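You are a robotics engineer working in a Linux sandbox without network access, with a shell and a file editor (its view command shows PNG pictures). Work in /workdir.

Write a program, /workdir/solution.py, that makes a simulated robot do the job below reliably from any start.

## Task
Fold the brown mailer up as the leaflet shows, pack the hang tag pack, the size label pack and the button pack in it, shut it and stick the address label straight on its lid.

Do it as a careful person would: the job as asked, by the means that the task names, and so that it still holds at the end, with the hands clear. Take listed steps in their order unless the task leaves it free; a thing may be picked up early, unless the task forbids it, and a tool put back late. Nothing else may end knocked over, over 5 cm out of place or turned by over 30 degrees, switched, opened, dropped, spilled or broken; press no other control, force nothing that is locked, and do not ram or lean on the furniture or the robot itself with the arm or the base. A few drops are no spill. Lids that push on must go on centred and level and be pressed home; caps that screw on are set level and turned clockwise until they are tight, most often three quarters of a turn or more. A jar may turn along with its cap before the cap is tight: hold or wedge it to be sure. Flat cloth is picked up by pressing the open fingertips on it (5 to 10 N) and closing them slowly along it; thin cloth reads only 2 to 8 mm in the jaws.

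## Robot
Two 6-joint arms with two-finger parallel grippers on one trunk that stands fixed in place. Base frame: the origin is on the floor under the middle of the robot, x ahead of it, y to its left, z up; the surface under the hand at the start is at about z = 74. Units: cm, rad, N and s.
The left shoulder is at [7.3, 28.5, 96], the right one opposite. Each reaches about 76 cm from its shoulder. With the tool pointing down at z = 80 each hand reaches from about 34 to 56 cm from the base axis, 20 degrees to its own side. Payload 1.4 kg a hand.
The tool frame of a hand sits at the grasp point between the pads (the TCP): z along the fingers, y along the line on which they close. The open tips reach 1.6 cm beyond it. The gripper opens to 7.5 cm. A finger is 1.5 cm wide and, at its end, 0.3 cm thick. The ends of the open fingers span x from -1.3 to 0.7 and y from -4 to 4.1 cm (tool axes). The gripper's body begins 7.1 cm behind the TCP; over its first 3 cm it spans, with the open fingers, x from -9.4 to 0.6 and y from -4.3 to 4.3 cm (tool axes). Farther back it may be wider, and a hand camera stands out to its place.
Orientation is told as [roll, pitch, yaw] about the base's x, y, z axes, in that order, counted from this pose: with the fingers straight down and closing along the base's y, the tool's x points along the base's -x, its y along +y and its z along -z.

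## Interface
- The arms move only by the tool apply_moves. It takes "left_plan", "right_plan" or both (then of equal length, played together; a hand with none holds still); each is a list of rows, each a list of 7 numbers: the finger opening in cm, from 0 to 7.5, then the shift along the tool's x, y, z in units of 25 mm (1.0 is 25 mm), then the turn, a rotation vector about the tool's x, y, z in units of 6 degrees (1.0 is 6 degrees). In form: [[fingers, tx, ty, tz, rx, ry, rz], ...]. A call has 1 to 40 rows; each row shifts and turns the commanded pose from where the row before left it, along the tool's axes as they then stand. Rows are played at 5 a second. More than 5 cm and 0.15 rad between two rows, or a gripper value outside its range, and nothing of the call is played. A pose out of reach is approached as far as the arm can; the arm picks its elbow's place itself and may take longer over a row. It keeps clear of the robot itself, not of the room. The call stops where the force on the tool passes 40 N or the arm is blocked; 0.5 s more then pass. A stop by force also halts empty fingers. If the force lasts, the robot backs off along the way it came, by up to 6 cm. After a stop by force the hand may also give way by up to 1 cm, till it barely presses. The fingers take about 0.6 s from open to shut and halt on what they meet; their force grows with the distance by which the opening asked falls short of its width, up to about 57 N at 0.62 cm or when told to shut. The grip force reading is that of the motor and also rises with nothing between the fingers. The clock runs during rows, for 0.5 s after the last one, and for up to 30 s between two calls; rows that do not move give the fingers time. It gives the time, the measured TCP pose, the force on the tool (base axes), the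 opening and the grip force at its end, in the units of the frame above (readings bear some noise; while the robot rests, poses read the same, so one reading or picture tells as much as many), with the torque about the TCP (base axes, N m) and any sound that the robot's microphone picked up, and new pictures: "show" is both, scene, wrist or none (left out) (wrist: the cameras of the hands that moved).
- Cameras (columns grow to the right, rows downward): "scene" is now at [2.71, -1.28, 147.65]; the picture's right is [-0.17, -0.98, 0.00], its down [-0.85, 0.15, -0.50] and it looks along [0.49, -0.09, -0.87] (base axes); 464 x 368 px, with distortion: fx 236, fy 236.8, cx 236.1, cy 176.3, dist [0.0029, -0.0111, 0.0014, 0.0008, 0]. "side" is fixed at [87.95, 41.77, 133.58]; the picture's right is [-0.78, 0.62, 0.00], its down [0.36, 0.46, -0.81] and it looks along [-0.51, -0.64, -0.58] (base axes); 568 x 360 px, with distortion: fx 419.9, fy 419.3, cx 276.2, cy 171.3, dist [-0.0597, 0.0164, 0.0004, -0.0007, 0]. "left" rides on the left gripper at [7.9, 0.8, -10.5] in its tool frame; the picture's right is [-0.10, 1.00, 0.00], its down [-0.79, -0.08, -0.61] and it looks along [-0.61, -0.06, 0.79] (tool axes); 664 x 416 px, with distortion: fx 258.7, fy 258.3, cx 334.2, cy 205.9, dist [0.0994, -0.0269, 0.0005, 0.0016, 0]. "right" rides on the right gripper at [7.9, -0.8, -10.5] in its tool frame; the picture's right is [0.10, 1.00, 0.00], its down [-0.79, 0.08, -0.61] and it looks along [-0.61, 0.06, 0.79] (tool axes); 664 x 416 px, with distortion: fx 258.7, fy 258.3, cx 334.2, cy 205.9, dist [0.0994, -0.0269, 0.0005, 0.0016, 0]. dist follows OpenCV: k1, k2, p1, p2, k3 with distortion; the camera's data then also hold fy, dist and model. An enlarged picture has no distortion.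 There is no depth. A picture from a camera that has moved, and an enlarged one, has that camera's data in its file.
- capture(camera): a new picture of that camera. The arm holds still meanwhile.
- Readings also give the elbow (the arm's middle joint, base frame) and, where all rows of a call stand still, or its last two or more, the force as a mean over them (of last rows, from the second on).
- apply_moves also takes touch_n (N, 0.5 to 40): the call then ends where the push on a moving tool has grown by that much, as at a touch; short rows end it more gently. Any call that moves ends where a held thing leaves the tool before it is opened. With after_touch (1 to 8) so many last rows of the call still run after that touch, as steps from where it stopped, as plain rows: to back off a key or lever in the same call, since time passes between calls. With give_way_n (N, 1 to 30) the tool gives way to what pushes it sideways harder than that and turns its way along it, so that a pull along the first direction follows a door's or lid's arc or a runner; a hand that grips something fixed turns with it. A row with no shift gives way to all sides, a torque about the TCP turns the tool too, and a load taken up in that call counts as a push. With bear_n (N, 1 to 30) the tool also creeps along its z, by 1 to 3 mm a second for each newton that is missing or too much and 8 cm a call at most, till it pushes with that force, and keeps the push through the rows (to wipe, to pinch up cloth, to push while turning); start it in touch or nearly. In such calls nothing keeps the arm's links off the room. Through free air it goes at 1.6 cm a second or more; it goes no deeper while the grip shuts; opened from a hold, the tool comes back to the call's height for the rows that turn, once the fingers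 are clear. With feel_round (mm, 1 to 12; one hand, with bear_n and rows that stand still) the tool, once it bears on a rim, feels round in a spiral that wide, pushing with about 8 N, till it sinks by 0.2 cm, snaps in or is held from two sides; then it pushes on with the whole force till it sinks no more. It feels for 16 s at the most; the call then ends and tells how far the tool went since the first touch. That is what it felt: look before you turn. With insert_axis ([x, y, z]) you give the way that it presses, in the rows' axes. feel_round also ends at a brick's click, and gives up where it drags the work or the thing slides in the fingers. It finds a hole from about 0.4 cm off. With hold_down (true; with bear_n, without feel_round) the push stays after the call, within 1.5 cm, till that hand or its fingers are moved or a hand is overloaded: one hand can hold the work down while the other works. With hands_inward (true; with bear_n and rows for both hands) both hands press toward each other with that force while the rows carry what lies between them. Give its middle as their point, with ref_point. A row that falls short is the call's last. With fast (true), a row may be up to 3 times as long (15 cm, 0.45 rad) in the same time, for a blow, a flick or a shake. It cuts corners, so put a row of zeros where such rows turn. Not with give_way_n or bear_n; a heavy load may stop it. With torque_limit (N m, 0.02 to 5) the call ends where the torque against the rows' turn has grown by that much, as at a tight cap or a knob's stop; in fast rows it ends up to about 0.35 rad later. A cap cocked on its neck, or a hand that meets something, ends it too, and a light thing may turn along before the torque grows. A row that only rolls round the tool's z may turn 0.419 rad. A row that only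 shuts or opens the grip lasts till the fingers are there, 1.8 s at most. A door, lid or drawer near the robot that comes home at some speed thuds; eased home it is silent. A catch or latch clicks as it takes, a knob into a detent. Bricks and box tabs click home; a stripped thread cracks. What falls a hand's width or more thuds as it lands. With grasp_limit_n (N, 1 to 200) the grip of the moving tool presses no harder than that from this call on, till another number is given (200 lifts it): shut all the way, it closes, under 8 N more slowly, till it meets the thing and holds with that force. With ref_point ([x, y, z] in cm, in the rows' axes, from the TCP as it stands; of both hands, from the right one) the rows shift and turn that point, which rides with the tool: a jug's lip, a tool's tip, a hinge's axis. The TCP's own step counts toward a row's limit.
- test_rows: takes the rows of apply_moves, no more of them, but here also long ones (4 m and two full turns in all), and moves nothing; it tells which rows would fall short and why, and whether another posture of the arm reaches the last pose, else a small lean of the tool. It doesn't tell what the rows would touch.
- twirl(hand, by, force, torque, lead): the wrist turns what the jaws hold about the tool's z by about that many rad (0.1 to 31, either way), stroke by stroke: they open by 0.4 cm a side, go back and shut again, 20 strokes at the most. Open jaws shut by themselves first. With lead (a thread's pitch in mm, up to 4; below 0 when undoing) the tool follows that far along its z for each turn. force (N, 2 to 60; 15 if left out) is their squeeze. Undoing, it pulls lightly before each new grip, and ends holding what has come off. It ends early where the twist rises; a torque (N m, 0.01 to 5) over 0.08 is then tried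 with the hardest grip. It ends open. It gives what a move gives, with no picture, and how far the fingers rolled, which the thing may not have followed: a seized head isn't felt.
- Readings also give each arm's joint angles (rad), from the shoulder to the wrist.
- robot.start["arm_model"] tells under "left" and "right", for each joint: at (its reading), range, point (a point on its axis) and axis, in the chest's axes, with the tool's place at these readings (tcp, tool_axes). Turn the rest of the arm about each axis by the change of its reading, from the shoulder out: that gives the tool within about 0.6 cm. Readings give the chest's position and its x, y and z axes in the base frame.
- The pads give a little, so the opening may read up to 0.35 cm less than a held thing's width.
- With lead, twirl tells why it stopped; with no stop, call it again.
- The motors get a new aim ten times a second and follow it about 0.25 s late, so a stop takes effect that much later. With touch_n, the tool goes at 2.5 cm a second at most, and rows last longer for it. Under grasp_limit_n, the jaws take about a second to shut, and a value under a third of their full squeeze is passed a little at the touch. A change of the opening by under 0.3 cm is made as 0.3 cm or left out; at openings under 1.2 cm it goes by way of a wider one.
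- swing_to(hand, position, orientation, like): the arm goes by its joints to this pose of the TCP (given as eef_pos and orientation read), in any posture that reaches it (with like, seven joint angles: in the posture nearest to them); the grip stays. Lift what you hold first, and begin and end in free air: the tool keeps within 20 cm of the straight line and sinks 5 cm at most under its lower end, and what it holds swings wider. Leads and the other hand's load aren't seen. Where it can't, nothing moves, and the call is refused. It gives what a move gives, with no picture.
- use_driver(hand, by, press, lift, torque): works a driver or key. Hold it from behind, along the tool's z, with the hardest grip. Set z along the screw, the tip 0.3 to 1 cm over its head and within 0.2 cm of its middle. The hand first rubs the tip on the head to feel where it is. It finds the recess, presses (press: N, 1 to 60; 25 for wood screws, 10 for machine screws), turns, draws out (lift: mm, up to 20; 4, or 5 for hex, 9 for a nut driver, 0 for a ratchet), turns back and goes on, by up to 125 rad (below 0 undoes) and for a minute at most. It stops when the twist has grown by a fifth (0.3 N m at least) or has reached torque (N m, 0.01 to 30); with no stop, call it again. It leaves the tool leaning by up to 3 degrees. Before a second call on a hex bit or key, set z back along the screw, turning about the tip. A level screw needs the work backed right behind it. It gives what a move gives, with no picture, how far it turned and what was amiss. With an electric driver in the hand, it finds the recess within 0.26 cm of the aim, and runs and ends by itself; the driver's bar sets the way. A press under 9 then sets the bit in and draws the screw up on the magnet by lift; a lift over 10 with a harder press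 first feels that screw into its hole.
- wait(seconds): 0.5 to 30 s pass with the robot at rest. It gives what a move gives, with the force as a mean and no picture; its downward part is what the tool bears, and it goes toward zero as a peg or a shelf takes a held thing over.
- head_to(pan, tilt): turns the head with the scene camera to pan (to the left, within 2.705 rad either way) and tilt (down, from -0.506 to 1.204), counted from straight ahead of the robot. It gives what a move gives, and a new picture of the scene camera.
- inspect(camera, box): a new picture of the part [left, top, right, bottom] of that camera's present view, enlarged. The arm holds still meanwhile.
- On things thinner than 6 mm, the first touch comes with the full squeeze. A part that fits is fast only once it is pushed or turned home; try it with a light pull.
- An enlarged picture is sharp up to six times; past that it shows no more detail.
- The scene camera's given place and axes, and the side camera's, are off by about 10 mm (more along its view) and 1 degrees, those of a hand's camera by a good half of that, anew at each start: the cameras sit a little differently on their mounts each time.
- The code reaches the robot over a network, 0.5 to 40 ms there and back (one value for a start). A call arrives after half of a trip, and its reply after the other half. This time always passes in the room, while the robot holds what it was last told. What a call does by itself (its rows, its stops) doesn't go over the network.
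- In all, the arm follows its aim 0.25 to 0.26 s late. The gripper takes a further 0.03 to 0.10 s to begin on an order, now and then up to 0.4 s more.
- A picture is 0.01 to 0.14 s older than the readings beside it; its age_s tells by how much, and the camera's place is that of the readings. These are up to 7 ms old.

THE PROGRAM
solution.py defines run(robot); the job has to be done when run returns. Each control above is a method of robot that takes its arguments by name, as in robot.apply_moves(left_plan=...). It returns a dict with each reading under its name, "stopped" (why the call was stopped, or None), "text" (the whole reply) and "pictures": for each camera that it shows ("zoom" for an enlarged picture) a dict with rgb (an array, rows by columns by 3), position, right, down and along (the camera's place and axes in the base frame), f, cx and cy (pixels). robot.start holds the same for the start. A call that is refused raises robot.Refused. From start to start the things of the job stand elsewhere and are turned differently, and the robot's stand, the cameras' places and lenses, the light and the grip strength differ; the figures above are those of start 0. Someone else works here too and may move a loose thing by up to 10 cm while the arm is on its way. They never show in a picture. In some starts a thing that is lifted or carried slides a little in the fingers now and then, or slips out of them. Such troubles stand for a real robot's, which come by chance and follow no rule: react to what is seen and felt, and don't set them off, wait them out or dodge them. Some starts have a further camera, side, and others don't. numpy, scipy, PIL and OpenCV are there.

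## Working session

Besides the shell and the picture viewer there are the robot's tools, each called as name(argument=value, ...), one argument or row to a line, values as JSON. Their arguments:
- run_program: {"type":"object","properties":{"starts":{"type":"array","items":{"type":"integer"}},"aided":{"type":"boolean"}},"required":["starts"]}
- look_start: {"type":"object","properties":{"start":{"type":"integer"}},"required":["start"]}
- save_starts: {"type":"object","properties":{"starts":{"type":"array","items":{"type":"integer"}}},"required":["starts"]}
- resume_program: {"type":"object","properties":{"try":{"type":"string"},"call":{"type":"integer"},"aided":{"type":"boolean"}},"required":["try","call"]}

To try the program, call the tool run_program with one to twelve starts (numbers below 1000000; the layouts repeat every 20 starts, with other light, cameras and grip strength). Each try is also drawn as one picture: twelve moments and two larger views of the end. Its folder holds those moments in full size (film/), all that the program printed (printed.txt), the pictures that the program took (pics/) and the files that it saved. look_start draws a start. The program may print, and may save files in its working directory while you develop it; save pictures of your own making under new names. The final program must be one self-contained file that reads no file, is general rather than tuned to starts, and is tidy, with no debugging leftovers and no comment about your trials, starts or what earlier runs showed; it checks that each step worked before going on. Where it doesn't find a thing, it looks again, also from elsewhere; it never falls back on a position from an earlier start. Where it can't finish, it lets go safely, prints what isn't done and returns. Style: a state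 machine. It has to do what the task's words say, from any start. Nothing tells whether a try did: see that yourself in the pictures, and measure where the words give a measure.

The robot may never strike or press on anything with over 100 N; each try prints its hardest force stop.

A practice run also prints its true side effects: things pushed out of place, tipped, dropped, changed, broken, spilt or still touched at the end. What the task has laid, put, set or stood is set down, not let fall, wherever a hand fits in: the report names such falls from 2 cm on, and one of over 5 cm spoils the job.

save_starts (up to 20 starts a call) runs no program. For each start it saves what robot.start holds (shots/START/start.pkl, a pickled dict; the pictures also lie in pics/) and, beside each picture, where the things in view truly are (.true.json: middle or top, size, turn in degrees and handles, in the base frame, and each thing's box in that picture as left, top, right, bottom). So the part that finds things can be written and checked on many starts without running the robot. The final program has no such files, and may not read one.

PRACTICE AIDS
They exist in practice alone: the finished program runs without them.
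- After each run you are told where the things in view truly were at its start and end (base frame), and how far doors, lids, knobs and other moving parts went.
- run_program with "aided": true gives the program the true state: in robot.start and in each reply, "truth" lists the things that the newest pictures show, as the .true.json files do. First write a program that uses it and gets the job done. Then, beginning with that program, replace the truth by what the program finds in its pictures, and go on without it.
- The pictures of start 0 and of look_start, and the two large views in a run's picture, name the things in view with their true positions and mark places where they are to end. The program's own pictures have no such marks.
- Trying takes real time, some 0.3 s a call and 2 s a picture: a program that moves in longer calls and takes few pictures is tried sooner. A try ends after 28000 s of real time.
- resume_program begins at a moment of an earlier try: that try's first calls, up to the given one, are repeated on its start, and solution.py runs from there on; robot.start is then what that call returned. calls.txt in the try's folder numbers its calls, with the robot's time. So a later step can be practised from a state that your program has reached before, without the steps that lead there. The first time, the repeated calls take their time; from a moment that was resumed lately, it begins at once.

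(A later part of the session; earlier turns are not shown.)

```bash
cd /workdir; ls; wc -l p*.py
```

```text
Z.pkl
__pycache__
b.sh
chk.py
ck2.py
design.py
dev.py
e1.py
e2.py
e3.py
e4.py
e5.py
e6.py
gen.py
geom.py
kin.py
ld.py
lib.py
mk.sh
mon.py
off.py
old
outl.pkl
p1_core.py
p2_see.py
p3_bench.py
p3_job.py
p4_fold.py
p5_job.py
pics
poses.py
runs
shots
sil.py
solution.py
start0
t.py
t1.py
t2.py
t3.py
t4.py
t5.py
tab.py
topv.py
v
v0.py
v1.py
x.py
x1.py
x2.py
xl.py
  342 p1_core.py
  238 p2_see.py
  225 p3_bench.py
  108 p3_job.py
  384 p4_fold.py
  483 p5_job.py
    1 poses.py
 1781 total
```

```bash
cd /workdir; cat p1_core.py
```

```text
"""Fold a roll-end mailer, put three packs in it, shut it and stick the address label on its lid.

Lengths are in cm and angles in degrees, except for joint angles and rotation vectors (rad).
The mailer's own frame has its origin on the table under the middle of the base, u towards the
back wall, v to the left and z up.
"""
import re
from collections import Counter
from enum import Enum
from typing import NamedTuple

import cv2
import numpy as np
from scipy.spatial import cKDTree
from scipy.spatial.transform import Rotation

TABLE = 74.0
SIDE = {"left": 1, "right": -1}
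OTHER = {"left": "right", "right": "left"}
TIP = np.array([0.0, 0.0, 1.6])          # middle of the fingers' ends, in the tool frame
CORNER = np.array([0.6, 0.0, 1.6])       # their corner on the camera's side, where the fingers are straight
PALM = np.array([0.65, 0.0, -6.2])
UP = np.array([0.0, 0.0, 1.0])
FREE = np.zeros(3)


class Trouble(Exception):
    """A step did not work."""


# ---------------------------------------------------------------- geometry

def vec(*x):
    return np.array(x, float)


def unit(v):
    return np.asarray(v, float) / np.linalg.norm(v)


def rot(w):
    return cv2.Rodrigues(np.asarray(w, float))[0]


def rotvec(R):
    return Rotation.from_matrix(R).as_rotvec()


def cos_sin(deg):
    return np.cos(np.radians(deg)), np.sin(np.radians(deg))


def wrap(deg, period=360.0):
    return (deg + period / 2) % period - period / 2


def yawed(deg):
    return rot(vec(0, 0, np.radians(deg)))


def ahead(deg):
    """Leans a downward tool so that its tip leads towards +x."""
    return rot(vec(0, -np.radians(deg), 0))


def leftward(deg):
    """Leans a downward tool so that its tip leads towards +y."""
    return rot(vec(np.radians(deg), 0, 0))


def down(camera):
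    """The tool pointing down, with its camera side facing this compass direction."""
    return yawed(camera) @ np.diag([1.0, -1.0, -1.0])


def tool(h, forward, inward, camera):
    """A tool attitude told for the left hand and mirrored for the right one; inward leans the tip towards the other hand."""
    return ahead(forward) @ leftward(-SIDE[h] * inward) @ down(SIDE[h] * camera)


def block(centre, yaw, size, spacing=np.inf):
    """The corners of an upright block, or a grid of points that fills it."""
    grid = np.meshgrid(*[np.linspace(-s / 2, s / 2, int(s / spacing) + 2) for s in size])
    return centre + np.stack(grid, -1).reshape(-1, 3) @ yawed(yaw).T


def slopes(f, x, step):
    """A function's value and its derivatives, by central differences."""
    return f(x), np.stack([(f(x + d) - f(x - d)) / (2 * d.sum()) for d in np.diag(step)], 1)


def robust_fit(linearised, start, spread, scales, noise=0.4):
    """Gauss-Newton with a shrinking outlier scale and a Gaussian prior round the start."""
    x = np.array(start, float)
    prior = np.diag(1 / np.asarray(spread, float) ** 2)
    for scale in scales:
        e, J = linearised(x)
        w = 1 / (1 + (e / scale) ** 2) ** 2 / max(noise, 2 * scale) ** 2
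        x -= np.linalg.solve(J.T @ (J * w[:, None]) + prior, J.T @ (w * e) + prior @ (x - start))
    return x


def through_pose(residual, pose_of, x):
    """Linearises a residual that depends on x only by way of a camera pose."""
    p, R = pose_of(x)
    e, by_pose = slopes(lambda d: residual(p + d[:3], rot(d[3:]) @ R), np.zeros(6), [0.06] * 3 + [0.002] * 3)
    moved = [pose_of(x + d) for d in np.eye(len(x)) * 1e-4]
    return e, by_pose @ np.array([np.r_[p1 - p, (R1 @ R.T)[[2, 0, 1], [1, 2, 0]]] for p1, R1 in moved]).T / 1e-4


# ---------------------------------------------------------------- arms

class Arm:
    """One arm's kinematics, with the errors between its motors' readings and its true pose.

    errors: six joint offsets, sag of elbow and wrist, scale of two wrist joints, a shift and a tilt
    of the whole arm, and the shift and turn of the hand camera on its mount.
    """
    JOINTS = [0, 1, 3, 4, 5, 6]
    STIFFNESS = vec(7000, 7500, 7500, 1400, 1100, 1100)      # N cm / rad
    SPREAD = np.r_[np.radians([1.5, 1.0, 1.0, 3.5, 3.5, 3.5, 0.12, 0.25, 0.5, 0.4]), [3.0] * 3, np.radians([1.0] * 2),
                   [0.5] * 3, np.radians([1.2] * 3)]
    USUAL = np.r_[np.radians([0, 0, 0, 0, 0, 0, 0.45, -0.25]), np.zeros(13)]
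    # Spheres (x, y, z, radius) that cover a finger, tip first, and the rest of the hand.
    FINGER = np.array([(0, 0.1, 1.1, 0.55), (-0.7, 0.3, -0.4, 1.1), (-0.3, 0.8, -2.5, 1.0), (-2.8, 0.8, -2.5, 1.1),
                       (-0.5, 1.4, -5.3, 1.4), (-4.2, 1.4, -5.2, 1.5), (-8, 1.4, -6.4, 1.5)])
    HAND = np.array([(-1, 3, -8, 1.8), (-1, -3, -8, 1.8), (-7.6, 3, -8, 1.8), (-7.6, -3, -8, 1.8), (-4.4, 0, -9.5, 3.1),
                     (-4.4, 0, -13, 3.1), (-4.4, 0, -16.6, 3.6), (-8.3, 0, -10, 1.5), (8.6, 0, -11.6, 2.1), (4, 0, -11.8, 0.8)])

    def __init__(self, model, chest):
        self.zero = vec(*model["at"])[self.JOINTS]
        self.limits = np.array(model["range"], float)[self.JOINTS]
        self.points = np.array(model["point"], float)[self.JOINTS] + chest
        self.axes = np.array([unit(model["axis"][j]) for j in self.JOINTS])
        self.tcp = vec(*model["tcp"]) + chest
        self.tool = Rotation.from_matrix(np.array(model["tool_axes"]).T).as_matrix()
        self.errors = np.zeros(len(self.SPREAD))

    def chain(self, q):
        """Tool place and axes, and each joint's point and axis, for an arm without errors."""
        R, t, points, axes = np.eye(3), np.zeros(3), [], []
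        for point, axis, angle in zip(self.points, self.axes, q - self.zero):
            points.append(R @ point + t)
            axes.append(R @ axis)
            R = R @ rot(axis * angle)
            t = points[-1] - R @ point
        return R @ self.tcp + t, R @ self.tool, np.array(points), np.array(axes)

    def bend(self, q, errors):
        """What the true joint angles have over the motors' ones."""
        p, R, points, axes = self.chain(q)
        masses = np.array([(points[2] + points[3]) / 2, points[3], points[4], p + R @ vec(-4, 0, -11)])
        load = [np.cross(masses[j - 2:] - points[j], -UP) @ axes[j] @ vec(0.1, 0.04, 0.04, 0.08)[j - 2:] for j in (2, 3)]
        wrist = errors[7] * load[1] + errors[8] * (q[3] - 0.6)
        return errors[:6] + vec(0, 0, errors[6] * load[0], wrist, errors[9] * (q[4] - 1.57), 0)

    def true_chain(self, q, errors):
        p, R, points, axes = self.chain(q + self.bend(q, errors) if errors.any() else q)
        tilt = rot(np.r_[errors[13:15], 0])
        shift = errors[10:13] + self.points[0] - tilt @ self.points[0]
        return tilt @ p + shift, tilt @ R, points @ tilt.T + shift, axes @ tilt.T

    def true_pose(self, q, errors=None):
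        return self.true_chain(q, self.errors if errors is None else errors)[:2]

    def spheres(self, q, g, tips=True):
        """Centres and radii of spheres that cover the hand and the forearm."""
        p, R, points, axes = self.true_chain(q, self.errors)
        finger = self.FINGER[0 if tips else 3:] + (0, g / 2, 0, 0)
        hand = np.vstack([self.HAND, finger, finger * (1, -1, 1, 1)])
        motor = p + R @ self.HAND[6, :3] - 6.5 * axes[4]
        forearm = np.linspace(points[3], points[2], 5)
        return np.vstack([p + hand[:, :3] @ R.T, motor, forearm]), np.r_[hand[:, 3], 3.6, 4.6, [3.8] * 4]

    def give_per_newton(self, q, part=TIP):
        """How far each joint's aim has to lead for a force at a part of the tool."""
        p, R, points, axes = self.chain(q)
        return np.cross(axes, p + R @ part - points) / self.STIFFNESS[:, None]

    def solve(self, p, R, seed, errors=None):
        """Motor angles that put the true tool at a pose, and by how far they miss it (cm)."""
        best = None
        for q in (seed, vec(*seed[:3], 0.5, 1.57, 1.2), vec(*seed[:3], 0.5, 1.57, -1.2)):
            for _ in range(40):
                here, turned, points, axes = self.true_chain(q, self.errors if errors is None else errors)
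                miss = np.r_[p - here, 20 * rotvec(R @ turned.T)]
                if np.linalg.norm(miss) < 0.005:
                    return q, 0.0
                J = np.r_[np.cross(axes, here - points).T, 20 * axes.T]
                dq = np.linalg.solve(J.T @ J + np.eye(6), J.T @ miss)
                q = np.clip(q + dq / max(1, np.abs(dq).max() / 0.4), *self.limits.T)
            if best is None or np.linalg.norm(miss) < best[1] - 0.1:
                best = q, np.linalg.norm(miss)
        return best


class Stop(NamedTuple):
    """A true tool pose with the fingers' opening and the force (N) that a part of it is to exert there. None keeps either."""
    p: np.ndarray
    R: np.ndarray
    g: float = None
    push: np.ndarray = FREE
    part: np.ndarray = TIP


class Hands:
    """Moves both tools through stops. The joints are springs: aim = where a hand should be + give, which makes its push."""

    def __init__(self, robot):
        self.robot, self.last = robot, robot.start
        self.arm = {h: Arm(robot.start["arm_model"][h], vec(*robot.start["chest position"])) for h in SIDE}
        self.opening = {h: min(7.5, self.last[h + "_grip_width"]) for h in SIDE}
        self.want, self.give, self.sent, self.clicks = {}, {}, {}, 0
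        for h in SIDE:
            self.resync(h)

    def resync(self, h):
        self.want[h], self.give[h], self.sent[h] = self.joints(h), np.zeros(6), self.reading(h)

    def settle(self, h):
        """Counts on from where the hand has got to, under the strain that it now has."""
        q = self.joints(h)
        self.want[h], self.give[h] = q, self.want[h] + self.give[h] - q

    def joints(self, h):
        """The motors' angles, taken from the pose reading, which has less noise than theirs."""
        arm, read = self.arm[h], vec(*self.last[h + "_joint angles"])[Arm.JOINTS]
        q, miss = arm.solve(*self.reading(h), read, 0 * arm.errors)
        return q if miss < 0.05 else read

    def reading(self, h):
        turn = Rotation.from_euler("xyz", self.last[h + "_orientation"]).as_matrix()
        return vec(*self.last[h + "_eef_pos"]), turn @ down(180)

    def pose(self, h):
        return self.arm[h].true_pose(self.joints(h))

    def goal(self, h):
        return self.arm[h].true_pose(self.want[h])

    def width(self, h):
        return self.last[h + "_grip_width"]

    def force(self, h):
        """The force that the tip exerts, by how far the joints give."""
        q = self.joints(h)
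        return np.linalg.lstsq(self.arm[h].give_per_newton(q), self.want[h] + self.give[h] - q, rcond=None)[0]

    def reaches(self, h, p, R, margin=0.05):
        q, miss = self.arm[h].solve(p, R, self.want[h])
        return miss < 0.05 and np.abs(self.arm[h].limits - q[:, None]).min() > margin

    def solve(self, h, p, R, seed):
        q, miss = self.arm[h].solve(p, R, seed)
        if miss > 1.0:
            raise Trouble(f"the {h} hand does not reach {np.round(p, 1)}")
        return q

    def move(self, step=2.0, turn=7.0, show="none", options=None, **ways):
        """Straight lines from stop to stop; both hands' lists are played side by side."""
        ways = {h: way if isinstance(way, list) else [way] for h, way in ways.items()}
        tracks = {h: [(self.want[h], self.give[h], self.opening[h])] for h in ways}
        for stops in zip(*ways.values()):
            legs, count = {}, 1
            for h, (p, R, g, push, part) in zip(ways, stops):
                q, give, opening = tracks[h][-1]
                p0, R0 = self.arm[h].true_pose(q)
                more = 0 * give if push is None else self.arm[h].give_per_newton(self.arm[h].solve(p, R, q)[0], part) @ push - give
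                legs[h] = p0, R0, p - p0, rotvec(R0.T @ R), give, more, opening if g is None else g
                need = max(np.linalg.norm(p - p0) / step, np.degrees(np.linalg.norm(legs[h][3])) / turn, abs(more).max() / 0.03)
                count = max(count, int(np.ceil(need - 0.05)))
            for h, (p0, R0, shift, swing, give, more, g) in legs.items():
                for k in np.arange(1, count + 1) / count:
                    tracks[h].append((self.solve(h, p0 + k * shift, R0 @ rot(k * swing), tracks[h][-1][0]), give + k * more, g))
        return self.play(tracks, show, options)

    def swing(self, h, route, g):
        """Goes through free air by the joints, from one set of motor angles to the next."""
        self.play({h: [(self.want[h], self.give[h], g)] + [(q, np.zeros(6), g) for q in route]})
        self.anchor(h)

    def anchor(self, h):
        """Tells the robot a free hand's aim in absolute terms, since it shifts the aim of a hand that was held back."""
        p, R = self.arm[h].chain(self.want[h])[:2]
        try:
            self.last = self.robot.swing_to(hand=h, position=p.tolist(), like=np.insert(self.want[h], 2, 0).tolist(),
                                            orientation=Rotation.from_matrix(R @ down(180).T).as_euler("xyz").tolist())
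        except self.robot.Refused:
            return
        self.sent[h] = p, R
        if self.last["stopped"]:
            self.resync(h)

    def play(self, tracks, show="none", options=None):
        """Has lists of (motor angles, give, opening) played. Card slipping past a finger ends a call; then it goes on."""
        while True:
            aims = {h: (self.want[h], self.give[h], self.opening[h]) for h in SIDE}
            rows, legs = self.rows(tracks)
            for i in range(0, len(legs), 40):
                plans = {h + "_plan": rows[h][i:i + 40] for h in rows}
                self.last = self.robot.apply_moves(show=show if i + 40 >= len(legs) else "none", **plans, **(options or {}))
                self.clicks += self.last["text"].count("click")
                if self.last["stopped"]:
                    break
            else:
                return self.last
            for h in SIDE:
                self.resync(h)
            if "left the tool" not in self.last["stopped"]:
                raise Trouble(self.last["stopped"])
            reached = legs[i + int(re.search(r"row (\d+)", self.last["stopped"])[1]) - 1]
            left = legs[-1] + 1 - reached
            tracks = {h: [(self.want[h], self.give[h], 0)] + (tracks[h][reached:] if h in tracks else [aims[h]] * left) for h in SIDE}

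    def rows(self, tracks):
        """The rows for each hand, and for each row the point of the tracks that it heads for."""
        rows, owners = {h: [] for h in tracks}, []
        for i in range(1, len(next(iter(tracks.values())))):
            count = 1
            while True:
                legs = {h: self.leg(h, track[i - 1], track[i], count) for h, track in tracks.items()}
                if all(np.linalg.norm(row[1:4]) < 1.7 and np.linalg.norm(row[4:]) < 1.4 for leg, _ in legs.values() for row in leg):
                    break
                count += 1
            owners += [i] * count
            for h, (leg, end) in legs.items():
                rows[h] += leg
                self.sent[h], (self.want[h], self.give[h], self.opening[h]) = end, tracks[h][i]
        return rows, owners

    def leg(self, h, start, end, count):
        rows, (p0, R0) = [], self.sent[h]
        q0, q1 = start[0] + start[1], end[0] + end[1]
        for k in np.arange(1, count + 1) / count:
            p, R = self.arm[h].chain(q0 + k * (q1 - q0))[:2]
            rows.append(np.r_[end[2], R0.T @ (p - p0) / 2.5, np.degrees(rotvec(R0.T @ R)) / 6].tolist())
            p0, R0 = p, R
        return rows, (p0, R0)

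    def rest(self, h, g=None, rows=2, show="none", options=None):
        """Stands still, to work the fingers or to let the arm settle."""
        return self.play({h: [(self.want[h], self.give[h], self.opening[h] if g is None else g)] * (rows + 1)}, show, options)
```

```bash
cd /workdir; cat p2_see.py
```

```text
# ---------------------------------------------------------------- the mailer's shape

def both_sides(half):
    return half + [(u, -v) for u, v in half[::-1]]


def panel_table():
    """name: (parent, point on the crease, crease axis, outline), all on the flat blank."""
    notch = [(-11.85 + 1.05 * s, 1.05 * c) for c, s in map(cos_sin, (90, 60, 30, 0))]
    corner = [(26.0 + 2.45 * s, 4.8 + 2.45 * c) for c, s in map(cos_sin, (0, 22, 45, 68, 90))]
    panels = {
        "base": (None, (0, 0), (0, 1), both_sides([(-5.67, 8.83), (5.67, 8.83)])),
        "front": ("base", (-5.67, 0), (0, 1), both_sides(notch + [(-11.85, 8.5), (-5.67, 8.5)])),
        "back": ("base", (5.67, 0), (0, -1), both_sides([(5.67, 8.5), (11.97, 8.5)])),
        "lid": ("back", (11.97, 0), (0, -1), both_sides([(11.97, 7.66), (22.9, 7.66)])),
        "tuck": ("lid", (22.95, 0), (0, -1), both_sides([(22.95, 7.25)] + corner)),
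    }
    ear = [(5.98, 8.5), (5.98, 13.4), (6.3, 13.65), (10.15, 13.65), (11.5, 11.3), (11.75, 8.5)]
    inner = [(5.35, 15.81), (5.1, 21.8), (4.05, 21.8), (3.9, 22.1), (2.1, 22.1), (1.9, 21.8)]
    wing = [(12.15, 7.66), (12.4, 8.6), (12.8, 9.6), (13.5, 10.6), (15.0, 12.0), (16.7, 13.0), (20.3, 13.0), (22.25, 7.66)]
    for side, s in SIDE.items():
        for name, parent, crease, outline in (
                ("front ear", "front", 8.5, [(-u, v) for u, v in ear]),
                ("back ear", "back", 8.5, ear),
                ("outer", "base", 8.83, [(-5.8, 8.83), (-5.8, 15.1), (5.8, 15.1), (5.8, 8.83)]),
                ("top", side + " outer", 15.14, [(-5.4, 15.14), (-5.4, 15.81), (5.4, 15.81), (5.4, 15.14)]),
                ("inner", side + " top", 15.81, inner + [(-u, v) for u, v in inner[::-1]]),
                ("wing", "lid", 7.66, wing)):
            panels[f"{side} {name}"] = (parent, (0, s * crease), (s, 0), [(u, s * v) for u, v in outline])
    return panels


PANELS = panel_table()
CARD = 0.3
GRID, GRID_ORIGIN = 20, vec(22, 30)      # cells per cm, and the base's middle, in maps of the flat blank


def panel_frames(folds):
    """Each panel's turn and shift from the flat blank to where the creases' angles put it."""
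    frames = {"base": (np.eye(3), np.zeros(3))}
    for name, (parent, point, axis, _) in PANELS.items():
        if parent:
            (R, t), pivot = frames[parent], vec(*point, CARD / 2)
            turn = rot(vec(*axis, 0) * np.radians(folds[name]))
            frames[name] = R @ turn, t + R @ (pivot - turn @ pivot)
    return frames


def outline_map():
    """Signed distance from the flat blank's outline, negative inside."""
    inside = np.zeros((60 * GRID, 60 * GRID), np.uint8)
    for *_, outline in PANELS.values():
        cv2.fillPoly(inside, [np.round((np.array(outline) + GRID_ORIGIN) * GRID).astype(np.int32)], 1)
    inside = cv2.morphologyEx(inside, cv2.MORPH_CLOSE, np.ones((7, 7)))
    signed = cv2.distanceTransform(1 - inside, cv2.DIST_L2, 5) - cv2.distanceTransform(inside, cv2.DIST_L2, 5)
    return cv2.GaussianBlur(signed / GRID, (0, 0), 1)


OUTLINE = outline_map()


# ---------------------------------------------------------------- pictures

CARD_TINT = vec(0.43, 0.19)              # ln(R/B) and ln(R/G), over those of the table


def sample(image, xy):
    flat = xy.reshape(xy.shape[0], -1, 2).astype(np.float32)
    out = cv2.remap(image, flat[..., 0], flat[..., 1], cv2.INTER_LINEAR, borderMode=cv2.BORDER_REPLICATE)
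    return out.reshape(xy.shape[:-1] + image.shape[2:])


class View:
    """A picture with its camera's pose, as brightness and tint relative to the table."""

    def __init__(self, picture, white=None):
        self.rgb = picture["rgb"]
        self.size = vec(self.rgb.shape[1], self.rgb.shape[0])
        self.p = vec(*picture["position"])
        self.R = Rotation.from_matrix(np.array([picture["right"], picture["down"], picture["along"]]).T).as_matrix()
        self.focal = vec(picture["f"], picture.get("fy", picture["f"]))
        self.middle = vec(picture["cx"], picture["cy"])
        self.lens = vec(*picture.get("dist", [0] * 5))
        log = np.log(cv2.GaussianBlur(self.rgb.astype(np.float32), (0, 0), 0.8) + 4)
        self.light = log.mean(-1)
        tint = np.stack([log[..., 0] - log[..., 2], log[..., 0] - log[..., 1]], -1)
        self.white = self.table_tint(tint) if white is None else white
        self.tint = (tint - self.white).astype(np.float32)

    def table_tint(self, tint):
        spots = np.mgrid[30:60:0.5, -40:20:0.5, TABLE:TABLE + 1].reshape(3, -1).T
        pixels = self.pixels(spots[self.shows(spots)])
        light, tint = sample(self.light, pixels), sample(tint, pixels)
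        tint = tint[light > np.percentile(light, 60)]
        return np.median(tint[tint[:, 0] < np.percentile(tint[:, 0], 10) + 0.15], 0)

    def pixels(self, points, pose=None):
        p, R = pose or (self.p, self.R)
        d = (points - p) @ R
        depth = np.maximum(d[..., 2], 1e-3)
        x, y = np.clip(d[..., 0] / depth, -1.6, 1.6), np.clip(d[..., 1] / depth, -1.2, 1.2)
        k1, k2, p1, p2, k3 = self.lens
        r = x * x + y * y
        gain = 1 + r * (k1 + r * (k2 + r * k3))
        bent = [x * gain + 2 * p1 * x * y + p2 * (r + 2 * x * x), y * gain + p1 * (r + 2 * y * y) + 2 * p2 * x * y]
        return np.stack(bent, -1) * self.focal + self.middle

    def shows(self, points, border=2):
        pixels = self.pixels(points)
        return ((pixels > border) & (pixels < self.size - 1 - border)).all(-1) & ((points - self.p) @ self.R[:, 2] > 1)

    def rays(self, pixels):
        """Directions in the camera's own axes."""
        K = np.array([[self.focal[0], 0, self.middle[0]], [0, self.focal[1], self.middle[1]], [0, 0, 1]])
        flat = cv2.undistortPoints(np.asarray(pixels, float).reshape(-1, 1, 2), K, self.lens)[:, 0]
        return np.c_[flat, np.ones(len(flat))]

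    def on_level(self, pixels, z):
        d = self.rays(pixels) @ self.R.T
        return self.p + d * ((z - self.p[2]) / np.minimum(d[:, 2], -0.02))[:, None]

    def brown(self):
        off = self.tint - CARD_TINT
        mask = ((off[..., 0] > -0.22) & (off[..., 0] < 0.25) & (abs(off[..., 1] - 0.42 * off[..., 0]) < 0.08)).astype(np.uint8)
        return cv2.morphologyEx(cv2.morphologyEx(mask, cv2.MORPH_OPEN, np.ones((3, 3))), cv2.MORPH_CLOSE, np.ones((3, 3)))

    def card_rim(self):
        """Rays to where the largest stretches of card end against the table."""
        count, labels, stats, _ = cv2.connectedComponentsWithStats(self.brown())
        if count < 2:
            return np.zeros((0, 3))
        area = stats[1:, cv2.CC_STAT_AREA]
        mask = np.isin(labels, 1 + np.flatnonzero(area > 0.2 * area.max())).astype(np.uint8)
        rim = np.vstack([c[:, 0] for c in cv2.findContours(mask, cv2.RETR_EXTERNAL, cv2.CHAIN_APPROX_NONE)[0]])[::2].astype(float)
        soft = cv2.GaussianBlur(mask.astype(np.float32), (0, 0), 2)
        out = -np.stack([sample(cv2.Sobel(soft, -1, 1, 0), rim), sample(cv2.Sobel(soft, -1, 0, 1), rim)], -1)
        out /= np.linalg.norm(out, axis=1)[:, None] + 1e-9
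        beyond = rim + 5 * out
        free = ((rim > 4) & (rim < self.size - 5)).all(1) & (sample(self.tint, beyond)[:, 0] < 0.15)
        free &= sample(self.light, beyond) > sample(self.light, rim - 6 * out) - 0.1
        return self.rays((rim + 0.5 * out)[free]) if free.any() else np.zeros((0, 3))


def rim_miss(rays, p, R, centre, yaw):
    """How far rays from a camera pass the outline of a flat blank (cm, as seen from about 20 cm)."""
    B = yawed(yaw)
    d, eye = rays @ R.T @ B, (p - centre) @ B
    drop = np.minimum(d[:, 2], -0.05)
    miss = [sample(OUTLINE, ((eye + d * ((z - eye[2]) / drop)[:, None])[:, :2] + GRID_ORIGIN) * GRID) for z in (0, CARD)]
    return np.minimum(*miss) * np.maximum(0.6, 20 * drop / -eye[2]) * np.sqrt(-drop / np.linalg.norm(d, axis=1))


def finger_ends(g):
    """The two fingers' corners that stand out farthest in the hand camera's picture."""
    return np.array([(0.6, s * (g / 2 + 0.19), 1.6) for s in (1, -1)])


def find_finger_ends(views, guesses):
    """Where those corners are, in pictures whose background changes while the fingers stay."""
    red = np.percentile([v.rgb[..., 0] for v in views], 75, axis=0).astype(np.float32)
    found = []
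    for x, y in np.round(guesses).astype(int):
        patch = cv2.resize(cv2.GaussianBlur(red[y - 25:y + 30, x - 30:x + 30], (0, 0), 0.5), None, fx=4, fy=4, interpolation=cv2.INTER_CUBIC)
        level = (np.percentile(patch, 4) + np.percentile(patch, 60)) / 2
        _, labels, stats, _ = cv2.connectedComponentsWithStats((patch < level).astype(np.uint8))
        rows, columns = np.nonzero(labels == 1 + stats[1:, cv2.CC_STAT_AREA].argmax())
        found.append((vec(columns[rows <= rows.min() + 6].mean(), rows.min() - 0.5) + 0.5) / 4 - 0.5 + (x - 30, y - 25))
    return np.array(found)


def mounted(mount, errors):
    """A hand camera's true place and axes in the tool frame."""
    return mount[0] + errors[15:18], rot(errors[18:21]) @ mount[1]


def fit_arm(arm, shots, mount, width, centre, yaw):
    """An arm's errors from its camera's (view, joints) of the flat blank; also the share of rim that fits."""
    first = shots[0][0]
    ends = find_finger_ends([view for view, _ in shots], first.pixels(finger_ends(width), mount))
    rims = [(view.card_rim(), q) for view, q in shots]
    rims = [(rays, q) for rays, q in rims if len(rays) > 30]
    if len(rims) < 4:
        return arm.errors, 0.0

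    def camera(q, errors):
        (p, R), (place, axes) = arm.true_pose(q, errors), mounted(mount, errors)
        return p + R @ place, R @ axes

    def linearised(errors):
        parts = [slopes(lambda x: 0.02 * (first.pixels(finger_ends(width), mounted(mount, x)) - ends).ravel(), errors, [1e-4] * 21)] * 600
        for rays, q in rims:
            parts.append(through_pose(lambda p, R: rim_miss(rays, p, R, centre, yaw), lambda x: camera(q, x), errors))
        return np.concatenate([e for e, _ in parts]), np.vstack([J for _, J in parts])

    errors = robust_fit(linearised, Arm.USUAL, Arm.SPREAD, [3, 3, 2, 2, 1, 1, 0.5, 0.5, 0.3, 0.3, 0.2, 0.2, 0.15, 0.15], 0.6)
    return errors, np.mean([np.mean(abs(rim_miss(rays, *camera(q, errors), centre, yaw)) < 0.2) for rays, q in rims])


def search_blank(view):
    """The flat blank's rough place and turn in a head picture, and the share of it that shows."""
    cell, low = 0.5, vec(-15, -70)
    grid = np.mgrid[0:240, 0:280].transpose(1, 2, 0) * cell + low
    spots = np.dstack([grid, np.full(grid.shape[:2], TABLE)])
    seen = sample(view.brown().astype(np.float32), view.pixels(spots)) * view.shows(spots)
    patch = np.mgrid[-62:63, -62:63].transpose(1, 2, 0) * cell
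    best = (-np.inf,)
    for yaw in range(-180, 180, 4):
        signed = sample(OUTLINE, (patch @ yawed(yaw)[:2, :2] + GRID_ORIGIN) * GRID)
        shape = np.where(signed < 0, 1.0, np.where(signed < 2, -1.0, 0.0)).astype(np.float32)
        score = cv2.matchTemplate(seen.astype(np.float32), shape, cv2.TM_CCORR) / (signed < 0).sum()
        at = np.unravel_index(score.argmax(), score.shape)
        best = max(best, (score.max(), yaw, *((vec(*at) + 62) * cell + low)))
    return vec(best[2], best[3], TABLE), float(best[1]), best[0]


def head_pose(view, errors):
    return view.p + view.R @ errors[:3], view.R @ rot(errors[3:])


def fit_blank(view, centre, yaw, with_head):
    """The flat blank's exact place and turn, a correction of the head camera, and the share of rim that fits."""
    rays = view.card_rim()
    if len(rays) < 30:
        return centre, yaw, np.zeros(6), 0.0

    def camera(x):
        (p, R), B = head_pose(view, x[3:]), yawed(x[2])
        return (p - vec(x[0], x[1], TABLE)) @ B, B.T @ R

    def residual(p, R):
        return rim_miss(rays, p, R, np.zeros(3), 0.0)

    spread = np.r_[5, 5, 10, np.r_[[1.0] * 3, np.radians([1.0] * 3)] * (1 if with_head else 1e-3)]
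    x = robust_fit(lambda x: through_pose(residual, camera, x), np.r_[centre[:2], yaw, np.zeros(6)], spread,
                   [2, 1, 1, 0.5, 0.3, 0.2, 0.15, 0.1, 0.1], 0.2)
    return vec(x[0], x[1], TABLE), x[2], x[3:], np.mean(abs(residual(*camera(x))) < 0.2)
```

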